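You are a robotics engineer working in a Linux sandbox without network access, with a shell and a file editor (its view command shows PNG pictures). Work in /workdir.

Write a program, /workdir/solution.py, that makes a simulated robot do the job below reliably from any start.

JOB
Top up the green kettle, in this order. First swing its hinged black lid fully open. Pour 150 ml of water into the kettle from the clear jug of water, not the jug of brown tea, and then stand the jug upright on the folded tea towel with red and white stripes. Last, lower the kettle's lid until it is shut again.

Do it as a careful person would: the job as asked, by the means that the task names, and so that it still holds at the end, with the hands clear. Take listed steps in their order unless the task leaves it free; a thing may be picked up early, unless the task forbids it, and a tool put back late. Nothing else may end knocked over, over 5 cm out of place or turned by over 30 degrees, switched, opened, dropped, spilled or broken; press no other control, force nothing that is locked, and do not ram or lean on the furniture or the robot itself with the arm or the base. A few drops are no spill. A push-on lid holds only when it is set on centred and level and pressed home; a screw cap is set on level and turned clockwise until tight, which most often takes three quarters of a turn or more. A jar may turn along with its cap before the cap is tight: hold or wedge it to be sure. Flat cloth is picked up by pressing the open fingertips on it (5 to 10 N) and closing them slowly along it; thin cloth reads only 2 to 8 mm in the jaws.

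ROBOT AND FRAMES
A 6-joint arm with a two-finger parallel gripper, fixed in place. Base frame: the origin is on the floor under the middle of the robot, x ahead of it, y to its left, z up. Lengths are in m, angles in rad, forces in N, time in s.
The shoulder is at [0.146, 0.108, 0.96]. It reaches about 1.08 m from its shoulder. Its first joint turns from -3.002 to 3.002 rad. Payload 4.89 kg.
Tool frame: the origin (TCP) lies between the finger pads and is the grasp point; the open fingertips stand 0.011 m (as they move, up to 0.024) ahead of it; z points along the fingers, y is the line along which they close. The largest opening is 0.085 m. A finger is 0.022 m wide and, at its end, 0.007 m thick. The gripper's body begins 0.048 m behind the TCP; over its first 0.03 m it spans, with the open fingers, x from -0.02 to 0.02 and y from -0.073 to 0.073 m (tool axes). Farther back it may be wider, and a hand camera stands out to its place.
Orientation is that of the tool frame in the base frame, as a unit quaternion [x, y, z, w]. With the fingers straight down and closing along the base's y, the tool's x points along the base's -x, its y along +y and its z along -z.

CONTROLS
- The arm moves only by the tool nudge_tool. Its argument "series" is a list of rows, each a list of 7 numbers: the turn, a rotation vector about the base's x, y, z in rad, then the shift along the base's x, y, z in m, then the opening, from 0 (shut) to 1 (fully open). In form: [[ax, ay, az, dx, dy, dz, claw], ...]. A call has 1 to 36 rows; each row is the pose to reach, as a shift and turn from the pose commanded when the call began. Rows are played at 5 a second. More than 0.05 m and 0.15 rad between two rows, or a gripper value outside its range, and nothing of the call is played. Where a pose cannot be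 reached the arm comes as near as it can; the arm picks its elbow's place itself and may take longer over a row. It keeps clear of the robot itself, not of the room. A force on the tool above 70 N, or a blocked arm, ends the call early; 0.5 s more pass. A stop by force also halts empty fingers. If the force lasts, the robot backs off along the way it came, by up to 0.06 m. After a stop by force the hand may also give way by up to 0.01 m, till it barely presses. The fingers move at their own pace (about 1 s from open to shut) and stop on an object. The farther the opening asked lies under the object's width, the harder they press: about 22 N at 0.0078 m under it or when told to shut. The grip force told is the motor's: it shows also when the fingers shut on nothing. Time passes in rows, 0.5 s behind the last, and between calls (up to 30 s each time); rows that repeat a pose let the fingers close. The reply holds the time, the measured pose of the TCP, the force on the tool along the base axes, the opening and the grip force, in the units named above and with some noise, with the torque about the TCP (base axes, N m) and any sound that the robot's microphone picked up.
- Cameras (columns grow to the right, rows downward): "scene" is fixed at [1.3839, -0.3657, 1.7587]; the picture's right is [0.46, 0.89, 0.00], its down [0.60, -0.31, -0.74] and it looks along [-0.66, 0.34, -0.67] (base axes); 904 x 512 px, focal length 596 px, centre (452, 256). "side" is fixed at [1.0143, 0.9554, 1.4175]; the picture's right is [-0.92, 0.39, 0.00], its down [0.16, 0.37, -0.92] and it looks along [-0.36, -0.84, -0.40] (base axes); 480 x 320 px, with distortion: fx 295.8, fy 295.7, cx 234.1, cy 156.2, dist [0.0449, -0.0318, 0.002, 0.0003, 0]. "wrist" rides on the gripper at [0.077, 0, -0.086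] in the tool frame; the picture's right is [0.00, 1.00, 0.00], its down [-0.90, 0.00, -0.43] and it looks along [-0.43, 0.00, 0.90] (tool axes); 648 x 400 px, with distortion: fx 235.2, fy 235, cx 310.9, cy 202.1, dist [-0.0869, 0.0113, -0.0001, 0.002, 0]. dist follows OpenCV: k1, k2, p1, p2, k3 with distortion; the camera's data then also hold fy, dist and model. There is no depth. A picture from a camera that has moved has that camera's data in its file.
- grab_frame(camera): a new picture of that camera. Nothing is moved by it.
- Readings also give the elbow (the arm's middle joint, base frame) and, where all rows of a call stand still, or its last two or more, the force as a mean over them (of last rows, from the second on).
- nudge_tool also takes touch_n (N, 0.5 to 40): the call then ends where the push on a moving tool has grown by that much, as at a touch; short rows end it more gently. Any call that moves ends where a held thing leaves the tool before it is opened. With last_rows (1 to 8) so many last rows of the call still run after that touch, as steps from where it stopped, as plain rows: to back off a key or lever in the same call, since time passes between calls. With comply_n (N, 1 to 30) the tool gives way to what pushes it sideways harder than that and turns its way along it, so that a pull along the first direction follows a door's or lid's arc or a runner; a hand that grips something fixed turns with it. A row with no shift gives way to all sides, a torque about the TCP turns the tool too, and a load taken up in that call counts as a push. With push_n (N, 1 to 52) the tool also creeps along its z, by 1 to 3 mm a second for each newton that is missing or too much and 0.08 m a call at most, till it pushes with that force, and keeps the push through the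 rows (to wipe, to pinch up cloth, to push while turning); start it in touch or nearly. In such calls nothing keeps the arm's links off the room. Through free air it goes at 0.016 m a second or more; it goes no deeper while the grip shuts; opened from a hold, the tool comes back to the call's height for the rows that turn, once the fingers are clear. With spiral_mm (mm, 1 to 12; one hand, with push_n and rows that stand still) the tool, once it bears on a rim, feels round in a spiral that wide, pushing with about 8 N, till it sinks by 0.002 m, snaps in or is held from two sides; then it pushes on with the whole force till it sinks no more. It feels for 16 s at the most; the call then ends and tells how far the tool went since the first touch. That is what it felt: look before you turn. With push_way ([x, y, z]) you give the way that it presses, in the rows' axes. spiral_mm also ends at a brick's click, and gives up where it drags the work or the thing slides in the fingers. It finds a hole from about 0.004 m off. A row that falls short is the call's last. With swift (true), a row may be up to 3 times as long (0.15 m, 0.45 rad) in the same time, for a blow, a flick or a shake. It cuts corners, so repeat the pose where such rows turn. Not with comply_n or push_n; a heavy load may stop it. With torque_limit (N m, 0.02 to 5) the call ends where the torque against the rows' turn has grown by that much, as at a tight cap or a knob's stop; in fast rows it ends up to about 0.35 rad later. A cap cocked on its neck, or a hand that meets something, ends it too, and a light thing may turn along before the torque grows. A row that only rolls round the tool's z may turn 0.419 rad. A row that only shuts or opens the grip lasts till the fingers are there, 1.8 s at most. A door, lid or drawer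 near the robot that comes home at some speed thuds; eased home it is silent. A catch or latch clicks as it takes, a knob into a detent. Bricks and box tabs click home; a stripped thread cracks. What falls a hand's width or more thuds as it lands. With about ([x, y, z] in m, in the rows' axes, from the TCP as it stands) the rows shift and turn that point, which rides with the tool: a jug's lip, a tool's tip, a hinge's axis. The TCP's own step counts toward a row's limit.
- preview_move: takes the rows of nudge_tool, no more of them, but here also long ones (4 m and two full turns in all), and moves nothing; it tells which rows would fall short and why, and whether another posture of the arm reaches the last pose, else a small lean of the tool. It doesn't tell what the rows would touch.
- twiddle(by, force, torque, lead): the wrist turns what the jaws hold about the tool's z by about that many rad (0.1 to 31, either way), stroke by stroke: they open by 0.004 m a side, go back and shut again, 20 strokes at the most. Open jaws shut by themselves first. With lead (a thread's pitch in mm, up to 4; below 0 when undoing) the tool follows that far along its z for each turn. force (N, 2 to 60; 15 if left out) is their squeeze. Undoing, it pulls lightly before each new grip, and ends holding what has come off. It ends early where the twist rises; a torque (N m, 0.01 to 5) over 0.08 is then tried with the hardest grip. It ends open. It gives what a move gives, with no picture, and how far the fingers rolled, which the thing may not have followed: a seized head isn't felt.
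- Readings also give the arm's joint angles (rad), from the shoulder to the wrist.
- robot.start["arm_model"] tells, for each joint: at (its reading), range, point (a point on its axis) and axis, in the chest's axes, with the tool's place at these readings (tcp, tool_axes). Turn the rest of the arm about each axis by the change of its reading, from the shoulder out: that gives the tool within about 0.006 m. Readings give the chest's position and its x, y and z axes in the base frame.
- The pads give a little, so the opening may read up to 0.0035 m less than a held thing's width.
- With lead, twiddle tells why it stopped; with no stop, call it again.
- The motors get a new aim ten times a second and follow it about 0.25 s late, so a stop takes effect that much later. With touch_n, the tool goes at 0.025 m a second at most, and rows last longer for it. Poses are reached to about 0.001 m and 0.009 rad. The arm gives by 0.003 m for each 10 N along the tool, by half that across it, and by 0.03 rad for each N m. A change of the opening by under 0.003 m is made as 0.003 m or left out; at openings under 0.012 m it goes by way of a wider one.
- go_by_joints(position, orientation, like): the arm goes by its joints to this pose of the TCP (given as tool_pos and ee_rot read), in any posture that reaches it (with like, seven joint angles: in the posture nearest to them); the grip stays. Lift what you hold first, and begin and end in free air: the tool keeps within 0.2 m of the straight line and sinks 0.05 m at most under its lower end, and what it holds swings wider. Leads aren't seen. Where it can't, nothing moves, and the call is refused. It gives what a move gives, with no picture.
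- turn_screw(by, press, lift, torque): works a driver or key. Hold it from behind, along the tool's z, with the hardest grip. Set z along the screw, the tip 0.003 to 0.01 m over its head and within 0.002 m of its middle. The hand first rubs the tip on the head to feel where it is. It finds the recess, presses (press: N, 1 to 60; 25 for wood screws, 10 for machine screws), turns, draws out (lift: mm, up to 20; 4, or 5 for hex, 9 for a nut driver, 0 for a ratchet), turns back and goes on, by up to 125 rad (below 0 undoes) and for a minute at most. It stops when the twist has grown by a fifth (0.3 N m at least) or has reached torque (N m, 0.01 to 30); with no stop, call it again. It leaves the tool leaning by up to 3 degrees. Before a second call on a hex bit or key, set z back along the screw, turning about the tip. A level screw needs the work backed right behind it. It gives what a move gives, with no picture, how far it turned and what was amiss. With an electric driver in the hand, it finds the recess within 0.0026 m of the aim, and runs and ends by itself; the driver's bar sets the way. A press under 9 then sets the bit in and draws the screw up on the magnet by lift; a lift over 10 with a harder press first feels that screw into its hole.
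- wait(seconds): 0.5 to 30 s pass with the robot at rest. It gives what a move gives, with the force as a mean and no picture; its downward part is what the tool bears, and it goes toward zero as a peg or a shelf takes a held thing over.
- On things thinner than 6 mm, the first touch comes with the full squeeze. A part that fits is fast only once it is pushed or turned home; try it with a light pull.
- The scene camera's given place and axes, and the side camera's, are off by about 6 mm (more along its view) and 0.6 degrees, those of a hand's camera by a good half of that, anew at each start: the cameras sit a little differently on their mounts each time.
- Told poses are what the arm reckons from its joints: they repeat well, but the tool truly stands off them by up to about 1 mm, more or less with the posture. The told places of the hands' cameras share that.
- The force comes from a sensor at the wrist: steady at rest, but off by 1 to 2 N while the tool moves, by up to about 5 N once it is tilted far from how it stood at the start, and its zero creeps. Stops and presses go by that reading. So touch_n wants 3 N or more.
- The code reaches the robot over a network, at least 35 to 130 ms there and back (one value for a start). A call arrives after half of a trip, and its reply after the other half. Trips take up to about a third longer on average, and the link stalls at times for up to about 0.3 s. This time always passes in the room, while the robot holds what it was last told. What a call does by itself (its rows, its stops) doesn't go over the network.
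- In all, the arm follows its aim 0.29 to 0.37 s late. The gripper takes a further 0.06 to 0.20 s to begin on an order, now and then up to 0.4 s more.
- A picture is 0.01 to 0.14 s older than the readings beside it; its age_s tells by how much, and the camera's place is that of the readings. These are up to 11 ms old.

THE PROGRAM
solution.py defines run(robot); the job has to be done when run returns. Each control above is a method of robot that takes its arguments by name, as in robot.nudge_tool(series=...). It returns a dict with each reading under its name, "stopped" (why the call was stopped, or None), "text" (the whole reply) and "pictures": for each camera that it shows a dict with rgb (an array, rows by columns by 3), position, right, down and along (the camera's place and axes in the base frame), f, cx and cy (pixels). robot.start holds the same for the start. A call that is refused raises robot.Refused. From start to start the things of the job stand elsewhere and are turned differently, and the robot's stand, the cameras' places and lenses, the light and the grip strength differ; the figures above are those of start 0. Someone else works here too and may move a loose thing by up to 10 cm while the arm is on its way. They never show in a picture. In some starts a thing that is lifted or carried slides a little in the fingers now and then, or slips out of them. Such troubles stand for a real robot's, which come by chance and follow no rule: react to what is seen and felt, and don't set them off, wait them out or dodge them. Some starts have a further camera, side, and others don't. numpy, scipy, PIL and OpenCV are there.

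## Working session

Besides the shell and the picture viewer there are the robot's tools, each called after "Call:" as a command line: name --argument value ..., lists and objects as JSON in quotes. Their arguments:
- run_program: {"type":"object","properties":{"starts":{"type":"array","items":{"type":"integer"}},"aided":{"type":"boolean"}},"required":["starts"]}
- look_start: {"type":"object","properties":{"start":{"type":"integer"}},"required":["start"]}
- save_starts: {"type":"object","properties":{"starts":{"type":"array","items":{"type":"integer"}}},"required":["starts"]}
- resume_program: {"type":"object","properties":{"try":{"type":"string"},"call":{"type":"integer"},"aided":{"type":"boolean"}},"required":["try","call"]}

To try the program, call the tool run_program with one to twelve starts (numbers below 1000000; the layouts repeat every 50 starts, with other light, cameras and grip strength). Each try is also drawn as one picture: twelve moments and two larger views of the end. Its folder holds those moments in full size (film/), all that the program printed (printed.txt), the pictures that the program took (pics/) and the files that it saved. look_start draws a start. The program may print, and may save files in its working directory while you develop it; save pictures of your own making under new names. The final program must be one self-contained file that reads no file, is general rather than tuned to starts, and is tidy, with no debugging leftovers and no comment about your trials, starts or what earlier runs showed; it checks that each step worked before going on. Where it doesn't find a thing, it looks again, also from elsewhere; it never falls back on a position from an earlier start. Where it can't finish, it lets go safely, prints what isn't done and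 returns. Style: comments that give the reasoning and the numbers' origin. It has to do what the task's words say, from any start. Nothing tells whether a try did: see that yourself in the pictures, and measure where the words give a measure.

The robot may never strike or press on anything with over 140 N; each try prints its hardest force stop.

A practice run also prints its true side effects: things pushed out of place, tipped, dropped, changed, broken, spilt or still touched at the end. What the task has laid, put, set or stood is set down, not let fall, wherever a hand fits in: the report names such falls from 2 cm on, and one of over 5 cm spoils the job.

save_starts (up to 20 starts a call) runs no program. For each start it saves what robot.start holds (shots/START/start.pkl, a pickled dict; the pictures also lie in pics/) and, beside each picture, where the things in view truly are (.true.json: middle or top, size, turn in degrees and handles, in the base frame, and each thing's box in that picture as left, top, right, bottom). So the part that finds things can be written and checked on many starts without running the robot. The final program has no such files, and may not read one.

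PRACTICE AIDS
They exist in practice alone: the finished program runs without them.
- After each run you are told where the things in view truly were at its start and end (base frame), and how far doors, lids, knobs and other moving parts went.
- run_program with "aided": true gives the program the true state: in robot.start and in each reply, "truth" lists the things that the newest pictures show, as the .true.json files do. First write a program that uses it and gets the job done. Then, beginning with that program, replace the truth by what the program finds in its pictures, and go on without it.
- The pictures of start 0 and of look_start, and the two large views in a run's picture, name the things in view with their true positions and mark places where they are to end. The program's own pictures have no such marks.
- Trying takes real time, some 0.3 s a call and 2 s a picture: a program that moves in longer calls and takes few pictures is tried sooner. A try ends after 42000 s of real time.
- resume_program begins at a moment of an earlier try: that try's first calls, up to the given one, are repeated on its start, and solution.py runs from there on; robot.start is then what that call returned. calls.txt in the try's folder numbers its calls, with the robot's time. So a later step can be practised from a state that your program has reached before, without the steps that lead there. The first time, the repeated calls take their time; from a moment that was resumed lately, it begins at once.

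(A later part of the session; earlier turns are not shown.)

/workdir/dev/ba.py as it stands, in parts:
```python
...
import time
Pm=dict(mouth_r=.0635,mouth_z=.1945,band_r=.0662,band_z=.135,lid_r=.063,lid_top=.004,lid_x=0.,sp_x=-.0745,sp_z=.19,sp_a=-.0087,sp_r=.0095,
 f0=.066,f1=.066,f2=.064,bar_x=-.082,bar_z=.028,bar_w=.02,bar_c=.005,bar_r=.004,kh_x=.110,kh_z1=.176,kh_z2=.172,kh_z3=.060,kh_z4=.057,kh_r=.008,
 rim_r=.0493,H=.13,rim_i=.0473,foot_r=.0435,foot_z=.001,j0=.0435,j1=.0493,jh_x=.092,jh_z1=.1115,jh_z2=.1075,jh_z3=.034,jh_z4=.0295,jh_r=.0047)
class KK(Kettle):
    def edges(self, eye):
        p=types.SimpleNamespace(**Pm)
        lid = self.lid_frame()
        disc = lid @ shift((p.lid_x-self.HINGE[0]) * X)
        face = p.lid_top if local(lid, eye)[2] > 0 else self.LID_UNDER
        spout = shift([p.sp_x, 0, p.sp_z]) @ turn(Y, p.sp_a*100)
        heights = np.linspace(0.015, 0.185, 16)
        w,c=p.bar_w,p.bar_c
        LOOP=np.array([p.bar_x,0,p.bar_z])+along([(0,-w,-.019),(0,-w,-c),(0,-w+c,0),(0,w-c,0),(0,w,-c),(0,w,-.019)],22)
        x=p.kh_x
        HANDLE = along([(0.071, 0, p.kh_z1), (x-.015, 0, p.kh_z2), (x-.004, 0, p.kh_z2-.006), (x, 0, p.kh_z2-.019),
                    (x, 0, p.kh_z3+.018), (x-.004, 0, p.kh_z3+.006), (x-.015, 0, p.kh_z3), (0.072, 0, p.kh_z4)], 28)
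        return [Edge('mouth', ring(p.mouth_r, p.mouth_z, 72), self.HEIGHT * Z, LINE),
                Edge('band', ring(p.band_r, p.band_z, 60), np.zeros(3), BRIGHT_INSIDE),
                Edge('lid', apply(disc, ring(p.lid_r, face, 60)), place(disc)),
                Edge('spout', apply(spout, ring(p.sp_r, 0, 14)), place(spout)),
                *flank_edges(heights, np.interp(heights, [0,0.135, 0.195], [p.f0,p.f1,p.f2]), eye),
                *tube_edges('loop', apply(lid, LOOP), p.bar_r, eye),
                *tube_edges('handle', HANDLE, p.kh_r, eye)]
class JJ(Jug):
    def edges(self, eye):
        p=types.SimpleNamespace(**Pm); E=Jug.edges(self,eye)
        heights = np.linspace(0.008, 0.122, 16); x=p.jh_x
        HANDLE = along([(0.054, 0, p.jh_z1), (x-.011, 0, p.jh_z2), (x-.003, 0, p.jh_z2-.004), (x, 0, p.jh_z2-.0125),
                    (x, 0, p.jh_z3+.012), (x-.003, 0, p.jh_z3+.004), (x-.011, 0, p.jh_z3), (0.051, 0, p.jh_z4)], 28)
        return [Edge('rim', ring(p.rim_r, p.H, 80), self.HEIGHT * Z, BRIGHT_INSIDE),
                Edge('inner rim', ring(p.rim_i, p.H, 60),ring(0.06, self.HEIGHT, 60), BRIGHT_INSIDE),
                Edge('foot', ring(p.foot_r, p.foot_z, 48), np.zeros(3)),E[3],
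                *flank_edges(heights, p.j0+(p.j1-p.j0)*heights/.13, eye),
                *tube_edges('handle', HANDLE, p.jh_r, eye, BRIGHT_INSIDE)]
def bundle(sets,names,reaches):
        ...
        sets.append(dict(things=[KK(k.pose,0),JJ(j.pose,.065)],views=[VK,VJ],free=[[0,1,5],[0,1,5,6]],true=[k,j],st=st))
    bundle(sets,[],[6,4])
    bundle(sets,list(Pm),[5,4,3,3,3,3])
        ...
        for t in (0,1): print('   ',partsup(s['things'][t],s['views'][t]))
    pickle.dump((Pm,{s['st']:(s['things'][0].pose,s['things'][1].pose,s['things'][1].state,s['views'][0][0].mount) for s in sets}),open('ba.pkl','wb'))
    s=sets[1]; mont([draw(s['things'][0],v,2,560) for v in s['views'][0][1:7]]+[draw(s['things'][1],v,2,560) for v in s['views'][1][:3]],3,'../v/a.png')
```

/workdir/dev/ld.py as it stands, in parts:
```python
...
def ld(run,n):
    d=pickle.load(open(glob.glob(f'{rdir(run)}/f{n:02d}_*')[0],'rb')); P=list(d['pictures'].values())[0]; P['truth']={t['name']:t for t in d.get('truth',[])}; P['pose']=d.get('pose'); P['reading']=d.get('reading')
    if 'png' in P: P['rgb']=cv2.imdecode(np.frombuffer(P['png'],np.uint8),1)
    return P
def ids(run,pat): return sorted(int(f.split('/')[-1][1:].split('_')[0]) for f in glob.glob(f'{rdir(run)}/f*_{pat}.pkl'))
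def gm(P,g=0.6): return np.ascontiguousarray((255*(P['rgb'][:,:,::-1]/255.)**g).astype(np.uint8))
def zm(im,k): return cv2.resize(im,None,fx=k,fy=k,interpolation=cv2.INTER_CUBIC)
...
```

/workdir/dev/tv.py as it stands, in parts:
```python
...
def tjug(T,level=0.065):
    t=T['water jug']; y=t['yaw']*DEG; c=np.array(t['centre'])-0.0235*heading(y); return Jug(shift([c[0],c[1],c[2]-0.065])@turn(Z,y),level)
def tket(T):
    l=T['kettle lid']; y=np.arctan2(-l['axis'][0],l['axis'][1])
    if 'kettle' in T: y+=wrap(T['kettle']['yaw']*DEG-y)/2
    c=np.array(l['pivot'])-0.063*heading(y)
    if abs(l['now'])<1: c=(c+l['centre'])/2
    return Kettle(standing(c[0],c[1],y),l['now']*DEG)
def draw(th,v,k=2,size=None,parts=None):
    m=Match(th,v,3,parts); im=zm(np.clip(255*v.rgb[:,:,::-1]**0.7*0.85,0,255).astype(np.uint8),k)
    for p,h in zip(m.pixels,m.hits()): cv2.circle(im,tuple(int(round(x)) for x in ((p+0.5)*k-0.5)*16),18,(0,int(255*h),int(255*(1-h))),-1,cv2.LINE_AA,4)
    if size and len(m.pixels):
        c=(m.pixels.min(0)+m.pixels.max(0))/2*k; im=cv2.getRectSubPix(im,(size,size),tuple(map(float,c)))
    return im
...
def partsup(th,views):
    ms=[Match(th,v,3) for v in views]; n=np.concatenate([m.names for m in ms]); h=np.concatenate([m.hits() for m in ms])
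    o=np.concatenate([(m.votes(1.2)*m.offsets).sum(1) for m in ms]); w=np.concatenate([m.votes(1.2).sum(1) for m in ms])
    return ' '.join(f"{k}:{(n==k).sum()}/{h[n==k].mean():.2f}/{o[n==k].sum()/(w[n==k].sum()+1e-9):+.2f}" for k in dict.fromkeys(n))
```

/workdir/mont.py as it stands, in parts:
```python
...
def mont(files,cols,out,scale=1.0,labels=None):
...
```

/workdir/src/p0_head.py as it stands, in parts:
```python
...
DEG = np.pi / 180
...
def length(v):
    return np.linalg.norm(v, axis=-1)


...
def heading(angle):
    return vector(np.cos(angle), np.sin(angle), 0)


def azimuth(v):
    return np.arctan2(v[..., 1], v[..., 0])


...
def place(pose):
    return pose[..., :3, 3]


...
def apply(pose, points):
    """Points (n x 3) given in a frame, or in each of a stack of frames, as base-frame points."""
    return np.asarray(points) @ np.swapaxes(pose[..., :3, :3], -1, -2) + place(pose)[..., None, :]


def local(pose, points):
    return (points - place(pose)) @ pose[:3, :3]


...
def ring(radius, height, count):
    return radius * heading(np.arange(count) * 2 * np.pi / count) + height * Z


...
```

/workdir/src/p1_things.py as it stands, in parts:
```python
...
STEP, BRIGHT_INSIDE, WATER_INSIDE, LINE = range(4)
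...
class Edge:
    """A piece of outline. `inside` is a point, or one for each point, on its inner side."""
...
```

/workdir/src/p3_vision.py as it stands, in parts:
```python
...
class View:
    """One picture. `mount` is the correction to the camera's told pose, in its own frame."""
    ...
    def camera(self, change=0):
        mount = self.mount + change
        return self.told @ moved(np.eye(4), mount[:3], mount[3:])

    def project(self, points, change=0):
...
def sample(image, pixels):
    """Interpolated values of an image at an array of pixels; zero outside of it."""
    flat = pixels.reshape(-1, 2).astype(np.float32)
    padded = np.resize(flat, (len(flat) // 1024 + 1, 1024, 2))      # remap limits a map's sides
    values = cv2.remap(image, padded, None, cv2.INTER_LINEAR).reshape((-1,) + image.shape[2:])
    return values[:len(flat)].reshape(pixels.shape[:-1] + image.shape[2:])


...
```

View /workdir/v/a.png

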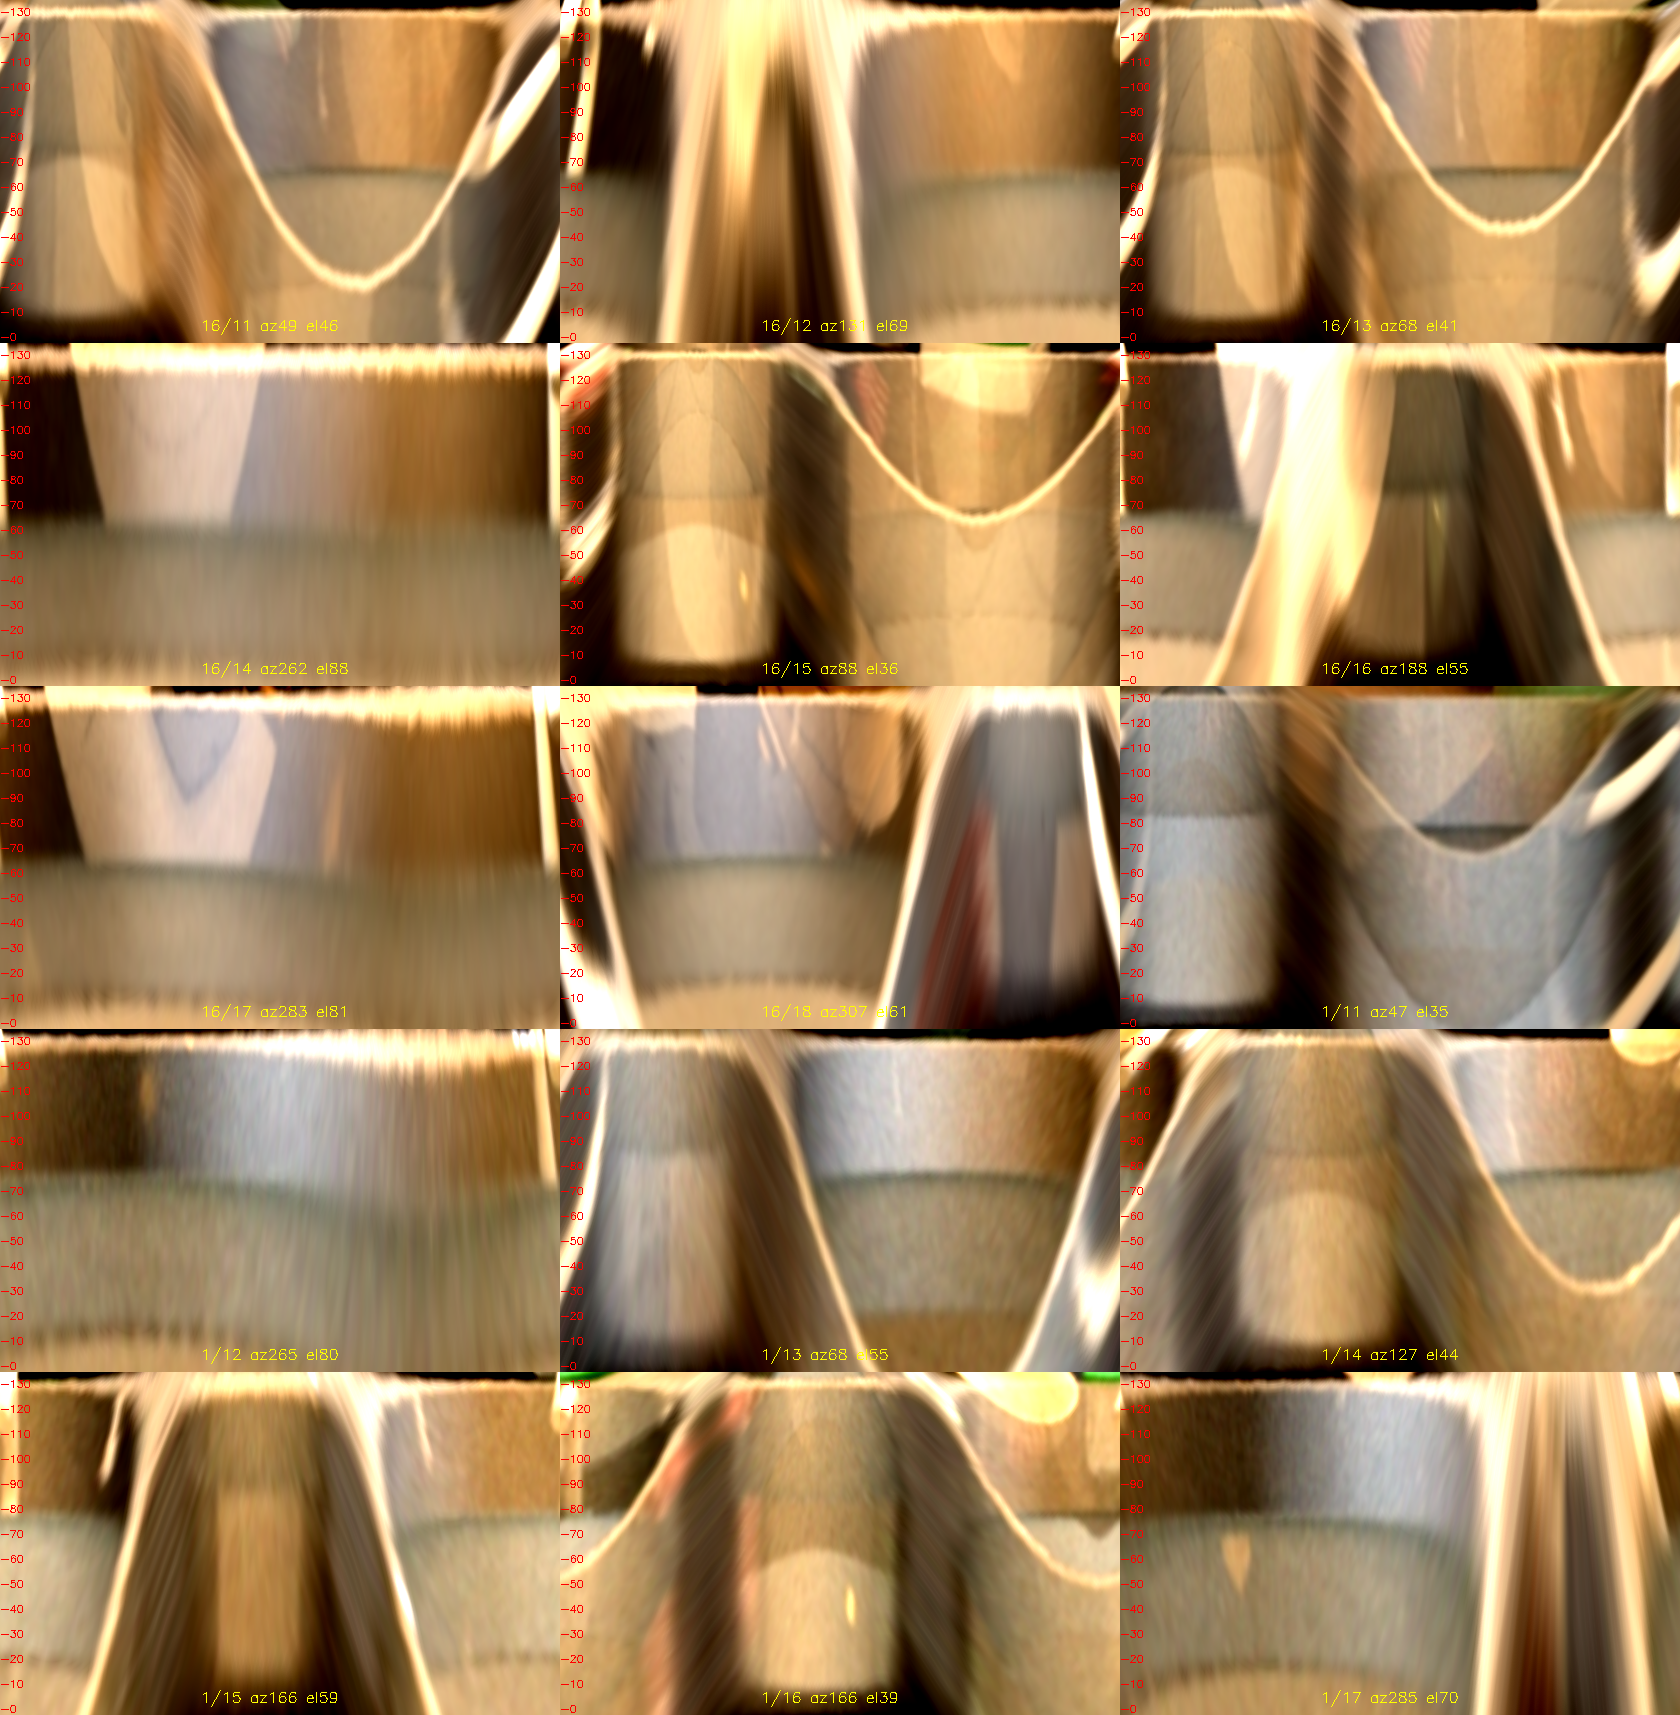

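```bash
cd /workdir/dev && python - <<'E'
from tv import *
Pm,R=pickle.load(open('ba.pkl','rb'))
for st in R:
    r=(12,st); kp,jp,lev,mt=R[st]; o=[]
    for i in range(1,19):
        v=View(ld(r,i),.085,mt); e=local(jp,place(v.camera())); p=v.project(place(jp)+.06*Z)
        if 0<p[0]<648 and 0<p[1]<400: o.append(f'{i}:az{azimuth(e)/DEG%360:.0f}/el{np.arctan2(e[2]-.09,length(e[:2]))/DEG:.0f}')
    print(st,*o)
for run in (2,3,4,5,6,7,8,10,11):
    o=[]
    for i in ids(run,'*'):
        P=ld(run,i)
        if 'water jug' not in P['truth']: continue
        jp=tjug(P['truth']).pose; e=local(jp,np.array(P['position']))
        o.append(f'{i}:az{azimuth(e)/DEG%360:.0f}/el{np.arctan2(e[2]-.09,length(e[:2]))/DEG:.0f}/d{length(e):.2f}')
    print(run,*o)
E
```

```text
1 1:az201/el52 2:az133/el51 3:az261/el47 6:az221/el30 7:az249/el47 9:az255/el19 11:az47/el35 12:az265/el80 13:az68/el55 14:az127/el44 15:az166/el59 16:az166/el39 17:az285/el70 18:az175/el88
8 1:az69/el48 2:az10/el48 3:az107/el60 4:az88/el41 5:az321/el75 7:az129/el76 8:az101/el46 10:az49/el65 11:az319/el46 12:az360/el71 13:az0/el36 14:az339/el41 15:az359/el56 16:az356/el80 17:az60/el60 18:az219/el88
16 1:az166/el49 2:az88/el65 3:az172/el31 4:az166/el24 5:az163/el49 6:az186/el52 8:az196/el50 11:az49/el46 12:az131/el69 13:az68/el41 14:az262/el88 15:az88/el36 16:az188/el55 17:az283/el81 18:az307/el61
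17 1:az150/el47 2:az83/el58 3:az198/el48 4:az162/el23 5:az172/el42 6:az151/el53 10:az183/el50 11:az275/el59 12:az357/el41 13:az58/el46 14:az38/el35 15:az113/el80 16:az175/el70 17:az151/el87 18:az139/el53
2 1:az171/el48/d0.69 2:az241/el50/d0.50 3:az264/el53/d1.08 4:az58/el25/d1.29 5:az241/el46/d0.46 6:az220/el38/d0.48 7:az168/el83/d0.32 8:az167/el48/d0.31 9:az102/el51/d0.44 10:az264/el53/d1.08 11:az58/el25/d1.29 12:az102/el51/d0.44 13:az264/el53/d1.08 14:az58/el25/d1.29
3 1:az245/el51/d0.38 2:az264/el53/d1.08 3:az58/el25/d1.29 4:az245/el51/d0.38 5:az264/el53/d1.08 6:az264/el53/d1.08 7:az264/el53/d1.08 8:az264/el53/d1.08 9:az264/el53/d1.08 10:az264/el53/d1.08 11:az58/el25/d1.29 12:az263/el53/d0.43
4 1:az276/el78/d0.32 2:az27/el90/d0.27 3:az321/el83/d0.28 4:az252/el12/d0.24 5:az252/el-1/d0.22 6:az301/el18/d0.47 7:az295/el36/d0.59 8:az330/el38/d0.52 9:az330/el38/d0.52
5 1:az170/el33/d1.08 2:az170/el33/d1.08 3:az170/el33/d1.08 4:az170/el33/d1.08 5:az170/el33/d1.08 6:az170/el33/d1.08 7:az170/el33/d1.08 8:az346/el51/d0.56 9:az6/el57/d1.19 10:az349/el88/d0.33 11:az355/el85/d0.18 12:az2/el85/d0.18 13:az360/el87/d0.19 14:az359/el87/d0.19 15:az170/el33/d1.08
6 1:az6/el57/d1.19 2:az234/el69/d0.34 3:az234/el52/d0.23 4:az233/el52/d0.23 5:az231/el53/d0.23 6:az231/el53/d0.23 7:az166/el32/d1.07 8:az230/el54/d0.23 9:az85/el64/d0.92 10:az154/el52/d0.23 11:az84/el64/d0.92 12:az147/el49/d0.23 13:az85/el64/d0.93 14:az146/el48/d0.23 15:az85/el64/d0.93 16:az144/el47/d0.23
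7 1:az6/el57/d1.19 2:az346/el69/d0.34 3:az346/el52/d0.23 4:az343/el51/d0.23 5:az345/el52/d0.23 6:az345/el52/d0.23 7:az166/el32/d1.07 8:az344/el52/d0.23 9:az129/el64/d0.90 10:az46/el50/d0.22 11:az127/el64/d0.91 12:az56/el41/d0.22 13:az126/el64/d0.91 14:az57/el38/d0.22 15:az125/el64/d0.91 16:az58/el36/d0.22 17:az124/el64/d0.91 18:az59/el33/d0.22 19:az124/el64/d0.91 20:az60/el31/d0.21 21:az120/el64/d0.91 22:az58/el28/d0.22 23:az120/el64/d0.91 24:az59/el25/d0.21 25:az340/el52/d0.23 26:az335/el52/d0.23 27:az337/el53/d0.23 28:az337/el69/d0.35 29:az347/el43/d1.40
8 1:az345/el55/d0.24 2:az60/el33/d0.22 3:az310/el18/d1.21 4:az126/el66/d0.90 5:az62/el30/d0.22 6:az309/el18/d1.21 7:az126/el66/d0.90 8:az62/el27/d0.22 9:az308/el18/d1.21 10:az125/el66/d0.90 11:az345/el55/d0.24
10 1:az341/el53/d0.24 2:az55/el44/d0.23 3:az54/el44/d0.23 4:az32/el57/d0.24 5:az341/el53/d0.24 6:az341/el53/d0.24
11
```

```bash
cd /workdir/dev && python - <<'E'
from tv import *
mont([zm(gm(ld(4,i)),1.3) for i in (4,5)]+[zm(gm(ld((12,1),9),.8),1.3),zm(gm(ld(6,3)),1.3),zm(gm(ld(10,1)),1.3),zm(gm(ld(10,6)),1.3)],2,'../v/a.png')
E
```

```text
(no output)
```

View /workdir/v/a.png

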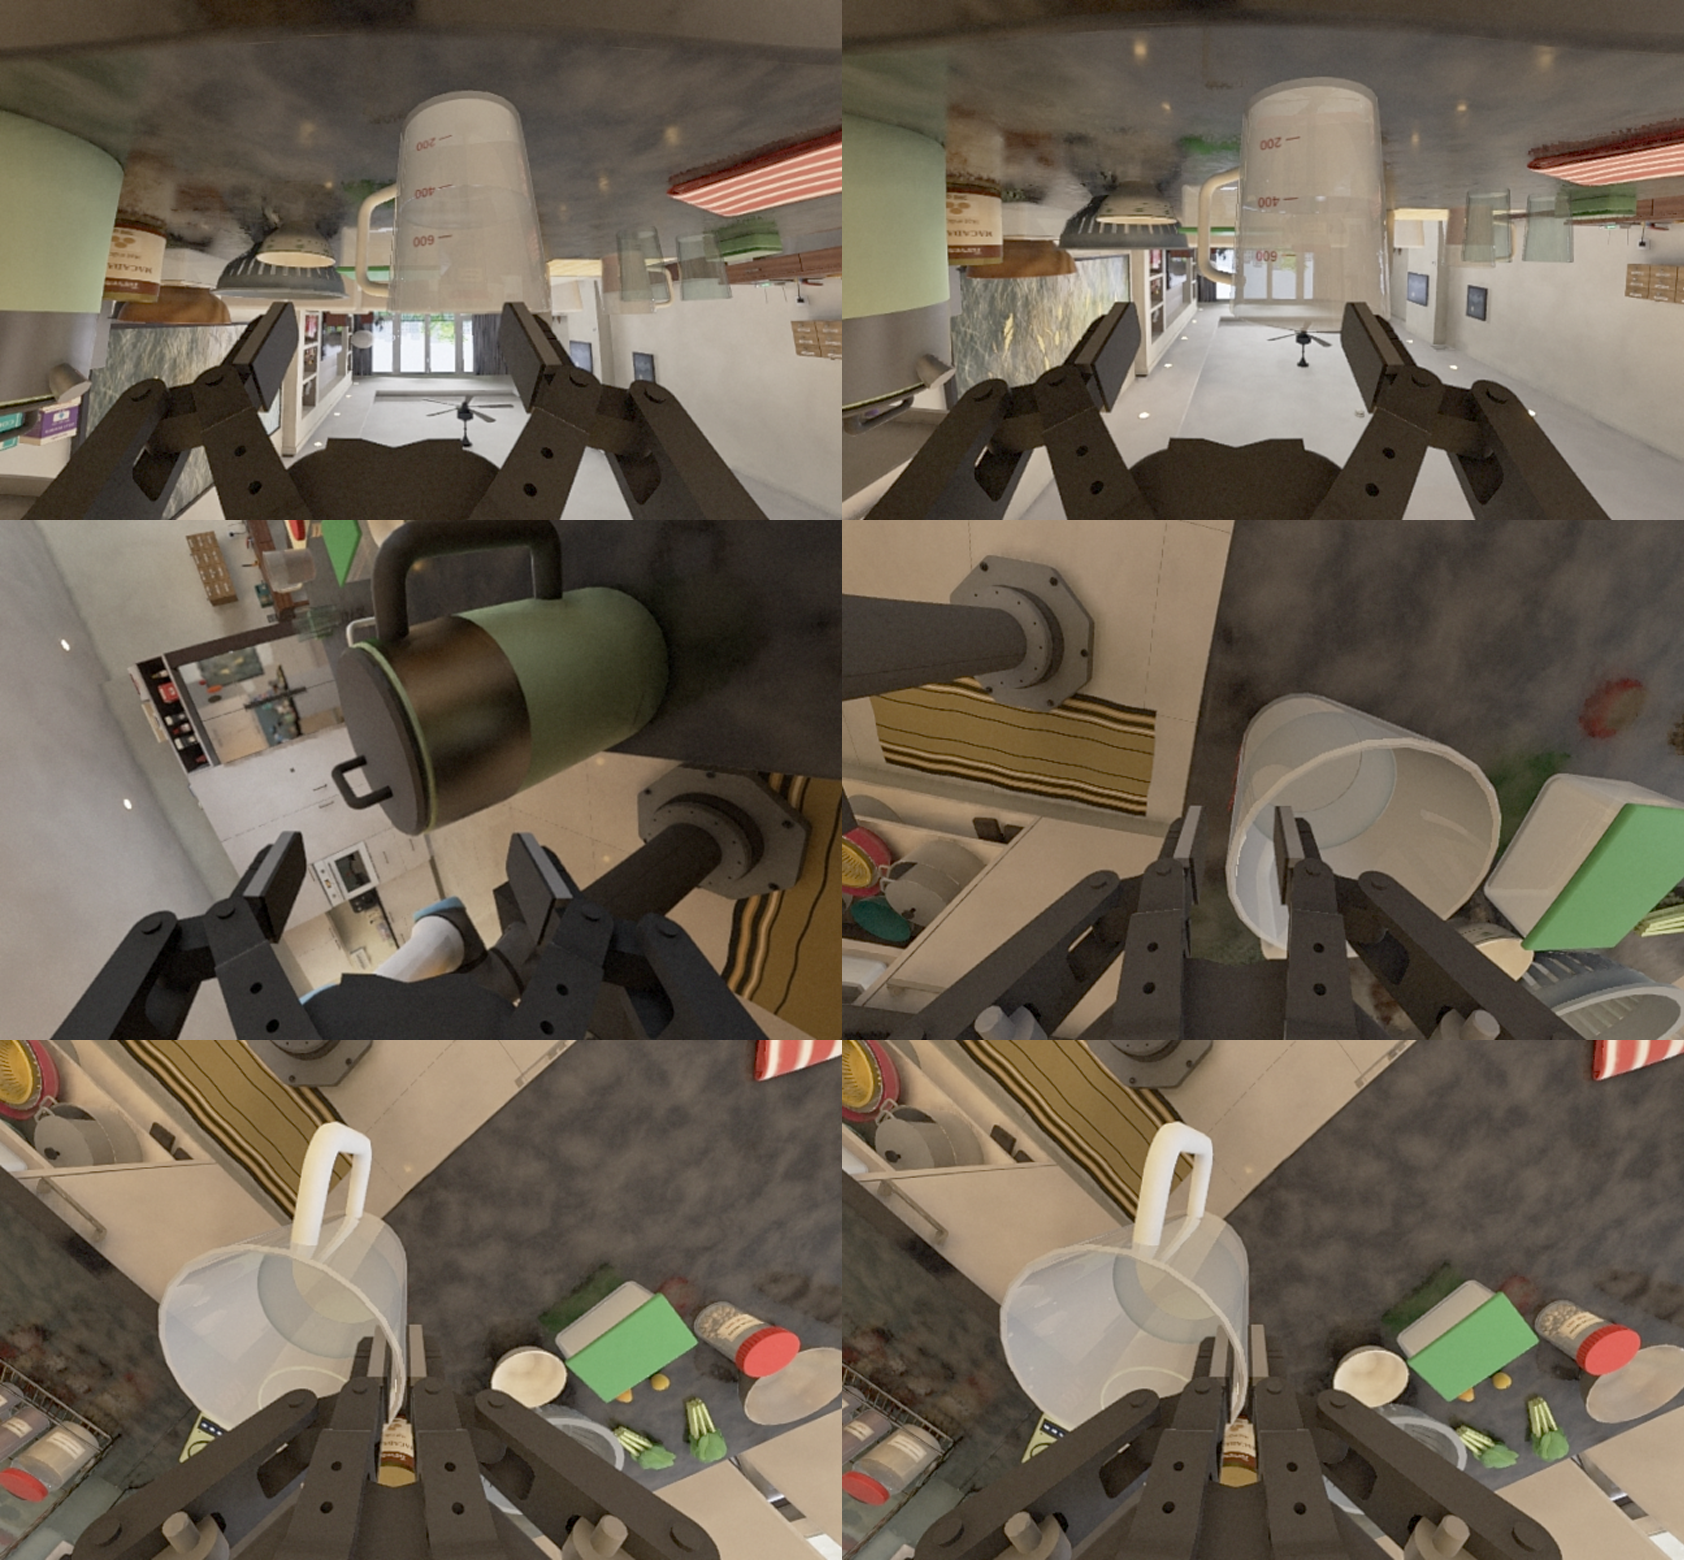

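```bash
cd /workdir/dev && python - <<'E'
s=open('ba.py').read()
s=s.replace("jh_z4=.0295,jh_r=.0047)","jh_z4=.0295,jh_r=.0047,w_r=.0445,w_t=.007)\nPm.update(dict(mouth_r=.0623,mouth_z=.195,band_r=.067,band_z=.137,lid_r=.0619,lid_top=.0012,sp_x=-.078,sp_z=.193,sp_r=.0105,bar_x=-.083,bar_w=.022,kh_x=.1065,kh_z1=.178,kh_z2=.176,kh_z3=.0665,kh_z4=.0615,rim_r=.052,rim_i=.0487,j1=.052,jh_x=.087,jh_z1=.115,jh_z2=.112,jh_z3=.038,jh_z4=.033))")
s=s.replace("Pm=dict(mouth_r","Pm=dict(kf_r=.066,kf_z=.002,mouth_r")
s=s.replace("ring(p.band_r, p.band_z, 60), np.zeros(3), BRIGHT_INSIDE),","ring(p.band_r, p.band_z, 60), ring(p.band_r, 0, 60), BRIGHT_INSIDE),\n                Edge('foot', ring(p.kf_r, p.kf_z, 48), ring(p.kf_r, .1, 48), BRIGHT_INSIDE),")
s=s.replace("np.zeros(3)),E[3],","np.zeros(3)),Edge('water',ring(p.w_r+p.w_t*10*(self.state-.07),self.state,72),self.state*Z),")
s=s.replace("""    bundle(sets,[],[6,4])""","""    T=ld(4,1)['truth']; k=tket(T); j=tjug(T)
    sets.append(dict(things=[KK(k.pose,0),JJ(j.pose,.075)],views=[[View(ld(4,i),.085) for i in (6,7,8)],[View(ld(4,i),.085) for i in (1,2,3,4,5)]+[View(ld(r,i),.03) for r in (6,7) for i in (2,3)]],free=[[0,1,5],[0,1,5,6]],true=[k,j],st=6))
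    for s,l in zip(sets,(.081,.065,.07,.075,.075)): s['things'][1]=replace(s['things'][1],state=l)
    bundle(sets,[],[6,4])""")
s=s.replace("s=sets[1]; mont([draw(s['things'][0],v,2,560) for v in s['views'][0][1:7]]+[draw(s['things'][1],v,2,560) for v in s['views'][1][:3]],3,'../v/a.png')","s=sets[4]; mont([draw(s['things'][1],v,2,560) for v in s['views'][1]],3,'../v/a.png')")
open('ba.py','w').write(s)
E
python ba.py; cat > u2.py <<'E'
from tv import *
Pm,R=pickle.load(open('ba.pkl','rb'))
ims=[]
kp,jp,lev,mt=R[6]
for i in (4,5):
        v=View(ld(4,i),.085,mt)
        A,Hh=np.meshgrid(np.linspace(190*DEG,310*DEG,600),np.arange(0.135,-0.004,-0.00015))
        rad=0.043+(0.052-0.043)*Hh/.13
        px=v.project(apply(jp,(rad[...,None]*heading(A)+Hh[...,None]*Z).reshape(-1,3))).reshape(A.shape+(2,))
        im=sample(v.rgb,px); red=(im[...,0]-im[...,1])/im[...,1]
        for c0,c1 in ((170,200),(200,230)):
            pr=red[:,c0:c1].mean(1); o=[]
            for z in (.04,.073,.105):
                w=abs(Hh[:,0]-z)<.006; q=pr[w]-np.median(pr[w]); q=np.maximum(q-q.max()/2,0); o.append((q*Hh[w,0]).sum()/q.sum())
            print(np.array(o)*1000)
        im=im[...,::-1]; m=np.median(im); im=np.clip(128+(im-m)/m*250,0,255).astype(np.uint8).copy()
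        for z in range(0,131,10):
            y=int((0.135-z/1000)/0.00015); cv2.putText(im,f'-{z}',(0,y+3),0,0.35,(0,0,255),1)
        ims.append(im)
mont(ims,2,'../v/b.png')
E
python u2.py
```

```text
kf_r=66.23(0.19) kf_z=3.82(0.68) mouth_r=62.26(0.09) mouth_z=195.05(0.10) band_r=65.74(0.12) band_z=134.66(0.21) lid_r=61.81(0.08) lid_top=1.15(0.07) lid_x=-0.03(0.07) sp_x=-78.06(0.14) sp_z=193.07(0.16) sp_a=-8.16(0.12) sp_r=10.52(0.11) f0=66.16(0.16) f1=66.41(0.12) f2=63.04(0.19) bar_x=-83.06(0.07) bar_z=27.87(0.11) bar_w=22.01(0.09) bar_c=4.62(0.19) bar_r=3.92(0.04) kh_x=106.38(0.14) kh_z1=178.10(0.30) kh_z2=176.30(0.18) kh_z3=66.59(0.37) kh_z4=61.46(0.57) kh_r=8.61(0.05) rim_r=51.90(0.06) H=129.98(0.07) rim_i=48.67(0.06) foot_r=42.47(0.20) foot_z=-0.10(0.48) j0=43.15(0.12) j1=51.98(0.10) jh_x=86.98(0.11) jh_z1=114.67(0.26) jh_z2=112.01(0.16) jh_z3=38.19(0.25) jh_z4=33.22(0.36) jh_r=5.13(0.04) w_r=44.73(0.07) w_t=7.30(0.71)
1 d=[ 1.0531 -0.8596  0.    ] r=[0.     0.     0.0214] d=[ 2.5415 -0.122   0.    ] r=[0.     0.     0.3832] 0.08073560198425926 [-0.7611 -0.6334 -5.791   2.4521 -0.0863 -4.562 ]
    mouth:233/0.80/-0.21 band:166/0.76/+0.24 foot:130/0.82/-0.13 lid:448/0.77/+0.07 spout:102/0.87/-0.08 flank:224/0.80/-0.13 loop:352/0.73/-0.01 handle:247/0.69/-0.01
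    rim:640/0.86/+0.09 inner rim:480/0.84/-0.03 foot:81/0.89/-0.17 water:576/0.71/-0.07 flank:202/0.91/-0.04 handle:304/0.84/-0.00
8 d=[0.7689 0.2874 0.    ] r=[ 0.      0.     -0.1596] d=[-2.0982  1.0877  0.    ] r=[ 0.      0.     -0.3037] 0.06493413614663428 [ 1.4647  2.4721 -4.6946 -1.4075  4.2572  1.3032]
    lid:452/0.78/+0.07 spout:112/0.91/+0.03 loop:352/0.69/-0.06 handle:214/0.67/+0.06 mouth:233/0.91/+0.06 band:170/0.79/-0.13 foot:134/0.80/+0.04 flank:224/0.86/-0.04
    rim:640/0.91/+0.03 inner rim:480/0.92/+0.09 foot:78/0.91/-0.18 water:576/0.71/-0.07 flank:202/0.89/-0.05 handle:434/0.76/+0.04
16 d=[0.0214 1.3139 0.    ] r=[0.     0.     0.0152] d=[1.2135 2.7987 0.    ] r=[0.     0.     0.4382] 0.06976805014890623 [ 0.9985  1.9246  2.5949  1.9655 -0.4255  2.6197]
    mouth:229/0.86/+0.05 band:162/0.77/-0.16 foot:97/0.72/+0.02 lid:451/0.75/+0.10 spout:104/0.86/-0.08 flank:223/0.83/-0.00 loop:352/0.70/-0.08 handle:352/0.62/+0.02
    rim:640/0.87/-0.01 inner rim:480/0.92/+0.11 foot:76/0.89/+0.06 water:576/0.70/-0.03 flank:202/0.89/-0.08 handle:366/0.80/-0.05
17 d=[-1.269  -0.1554  0.    ] r=[ 0.     0.    -0.188] d=[0.0864 1.9645 0.    ] r=[0.     0.     0.2566] 0.07515383962214923 [ 6.3982 -1.1785  7.6682  3.9755  4.0675 -0.418 ]
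    mouth:230/0.85/+0.08 band:164/0.75/+0.01 foot:93/0.69/+0.25 lid:449/0.70/+0.05 spout:101/0.81/+0.05 flank:224/0.76/+0.05 loop:352/0.68/-0.07 handle:386/0.72/-0.07
    rim:640/0.86/+0.08 inner rim:480/0.68/+0.14 foot:75/0.77/+0.08 water:576/0.69/-0.01 flank:202/0.88/+0.07 handle:351/0.76/+0.19
6 d=[-0.029  -1.1721  0.    ] r=[0.     0.     0.1678] d=[-0.7218 -2.3693  0.    ] r=[0.     0.     0.2587] 0.0781813450682012 [ 2.3784  2.429  -5.7749 -7.0761  2.0222 -2.2916]
    mouth:72/0.83/-0.09 band:54/0.84/+0.06 lid:146/0.78/-0.00 spout:42/0.78/+0.00 flank:62/0.89/-0.16 loop:132/0.69/-0.02 handle:156/0.73/-0.03 foot:22/0.89/+0.05
    rim:591/0.72/+0.02 inner rim:445/0.70/-0.05 water:623/0.30/-0.04 flank:208/0.68/-0.11 handle:410/0.49/-0.03 foot:72/0.47/-0.15
[ 44.9111  78.3047 103.2079]
[ 44.8618  76.8834 105.194 ]
[ 37.8026  72.7948 106.2701]
[ 37.1965  71.2368 108.3894]
```

View /workdir/v/b.png

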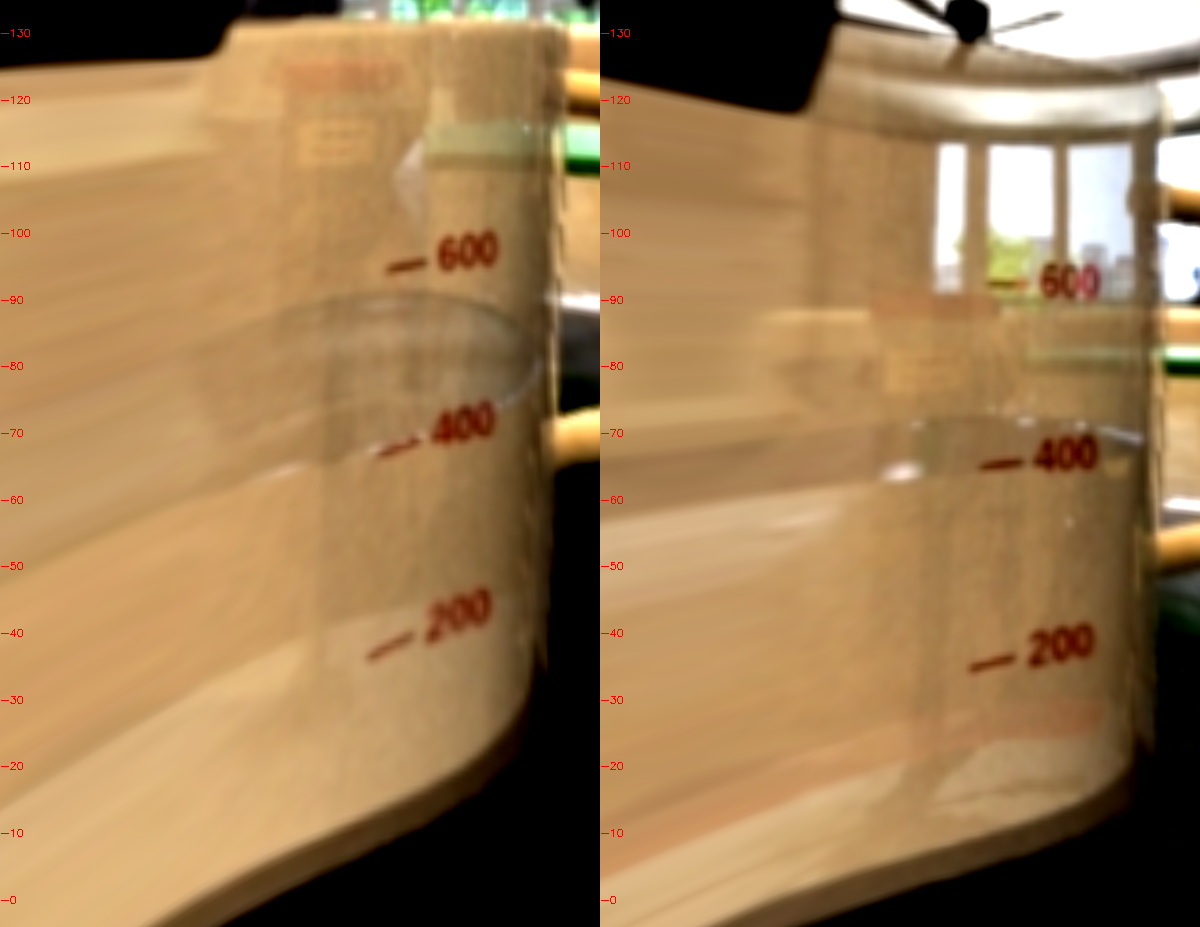

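```bash
cd /workdir/dev && python - <<'E'
from tv import *
for i in range(1,10): print(i,ld(4,i)['truth'].get('water jug',{}).get('centre'),ld(4,i)['truth'].get('water jug',{}).get('yaw'))
s=open('ba.py').read()
s=s.replace("things=[KK(k.pose,0),JJ(j.pose,.075)],views=[[View(ld(4,i),.085) for i in (6,7,8)],[View(ld(4,i),.085) for i in (1,2,3,4,5)]+[View(ld(r,i),.03) for r in (6,7) for i in (2,3)]],free=[[0,1,5],[0,1,5,6]]","things=[KK(k.pose,0),JJ(j.pose,.07),JJ(tjug(ld(4,4)['truth']).pose,.07)],views=[[View(ld(4,i),.085) for i in (6,7,8)],[View(ld(4,i),.085) for i in (1,2)]+[View(ld(r,i),.03) for r in (6,7) for i in (2,3)],[View(ld(4,i),.085) for i in (3,4,5)]],free=[[0,1,5],[0,1,5,6],[0,1,5,6]]").replace(".075,.075)",".075,.07)")
s=s.replace("open('ba.pkl','wb'))","open('ba.pkl','wb')); pickle.dump(sets[4]['things'][2].pose,open('j2.pkl','wb')); print(sets[4]['things'][2].state,partsup(sets[4]['things'][2],sets[4]['views'][2]))")
open('ba.py','w').write(s)
s=open('u2.py').read()
s=s.replace("kp,jp,lev,mt=R[6]","kp,jp,lev,mt=R[6]; jp=pickle.load(open('j2.pkl','rb'))").replace("(.04,.073,.105)","(.038,.07,.1)").replace("((170,200),(200,230))","((310,330),(330,350))")
open('u2.py','w').write(s)
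E
python ba.py | grep -v "^    "; python u2.py
```

```text
1 [0.726, 0.052, 0.935] -97.0
2 [0.726, 0.052, 0.935] -97.0
3 [0.745, 0.08, 0.935] -59.0
4 [0.745, 0.08, 0.935] -59.0
5 [0.745, 0.08, 0.935] -59.0
6 [0.747, 0.08, 0.935] -59.0
7 [0.747, 0.08, 0.935] -59.0
8 [0.747, 0.08, 0.935] -59.0
9 [0.747, 0.08, 0.935] -59.0

kf_r=66.22(0.19) kf_z=3.85(0.68) mouth_r=62.25(0.09) mouth_z=195.06(0.10) band_r=65.73(0.13) band_z=134.67(0.21) lid_r=61.80(0.08) lid_top=1.15(0.07) lid_x=-0.03(0.07) sp_x=-78.05(0.15) sp_z=193.07(0.16) sp_a=-8.17(0.12) sp_r=10.52(0.11) f0=66.14(0.16) f1=66.40(0.12) f2=63.03(0.19) bar_x=-83.05(0.07) bar_z=27.86(0.11) bar_w=22.00(0.09) bar_c=4.56(0.19) bar_r=3.92(0.04) kh_x=106.38(0.15) kh_z1=178.14(0.30) kh_z2=176.23(0.19) kh_z3=66.68(0.37) kh_z4=61.49(0.57) kh_r=8.61(0.05) rim_r=51.88(0.06) H=129.99(0.07) rim_i=48.66(0.06) foot_r=42.45(0.18) foot_z=-0.10(0.35) j0=43.12(0.12) j1=51.97(0.10) jh_x=86.91(0.11) jh_z1=114.58(0.25) jh_z2=112.13(0.14) jh_z3=38.08(0.24) jh_z4=33.25(0.37) jh_r=5.12(0.04) w_r=44.70(0.06) w_t=7.52(0.64)
1 d=[ 1.0484 -0.8621  0.    ] r=[0.     0.     0.0174] d=[ 2.5438 -0.125   0.    ] r=[0.     0.     0.3886] 0.08073989550654423 [-0.7609 -0.6419 -5.7513  2.4157 -0.0637 -4.6065]
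8 d=[0.7673 0.2863 0.    ] r=[ 0.      0.     -0.1597] d=[-2.1015  1.0929  0.    ] r=[ 0.     0.    -0.302] 0.0649697573024036 [ 1.463   2.4748 -4.6512 -1.3826  4.2657  1.3314]
16 d=[0.024  1.3099 0.    ] r=[0.     0.     0.0111] d=[1.211  2.8011 0.    ] r=[0.    0.    0.432] 0.06979660224289436 [ 1.0036  1.9287  2.6411  1.9959 -0.4385  2.5973]
17 d=[-1.2643 -0.1612  0.    ] r=[ 0.      0.     -0.1932] d=[0.0845 1.97   0.    ] r=[0.     0.     0.2576] 0.0751743603320989 [ 6.39   -1.1784  7.7068  3.9829  4.0955 -0.4371]
6 d=[-0.0448 -1.1606  0.    ] r=[0.     0.     0.1163] d=[-0.6944 -2.388   0.    ] r=[0.     0.     0.2022] 0.06277746296595273 [ 2.44    2.4782 -5.7936 -6.8838  1.6562 -1.5086]
0.07146755902139576 rim:152/0.63/+0.08 inner rim:109/0.63/-0.04 water:216/0.29/-0.04 flank:68/0.79/-0.16 handle:153/0.50/-0.05 foot:40/0.89/-0.11
[40.1023 70.5736 98.9911]
[32.4118 64.23   94.1463]
[32.6831 70.2176 96.0694]
[32.4745 64.2483 94.1711]
```

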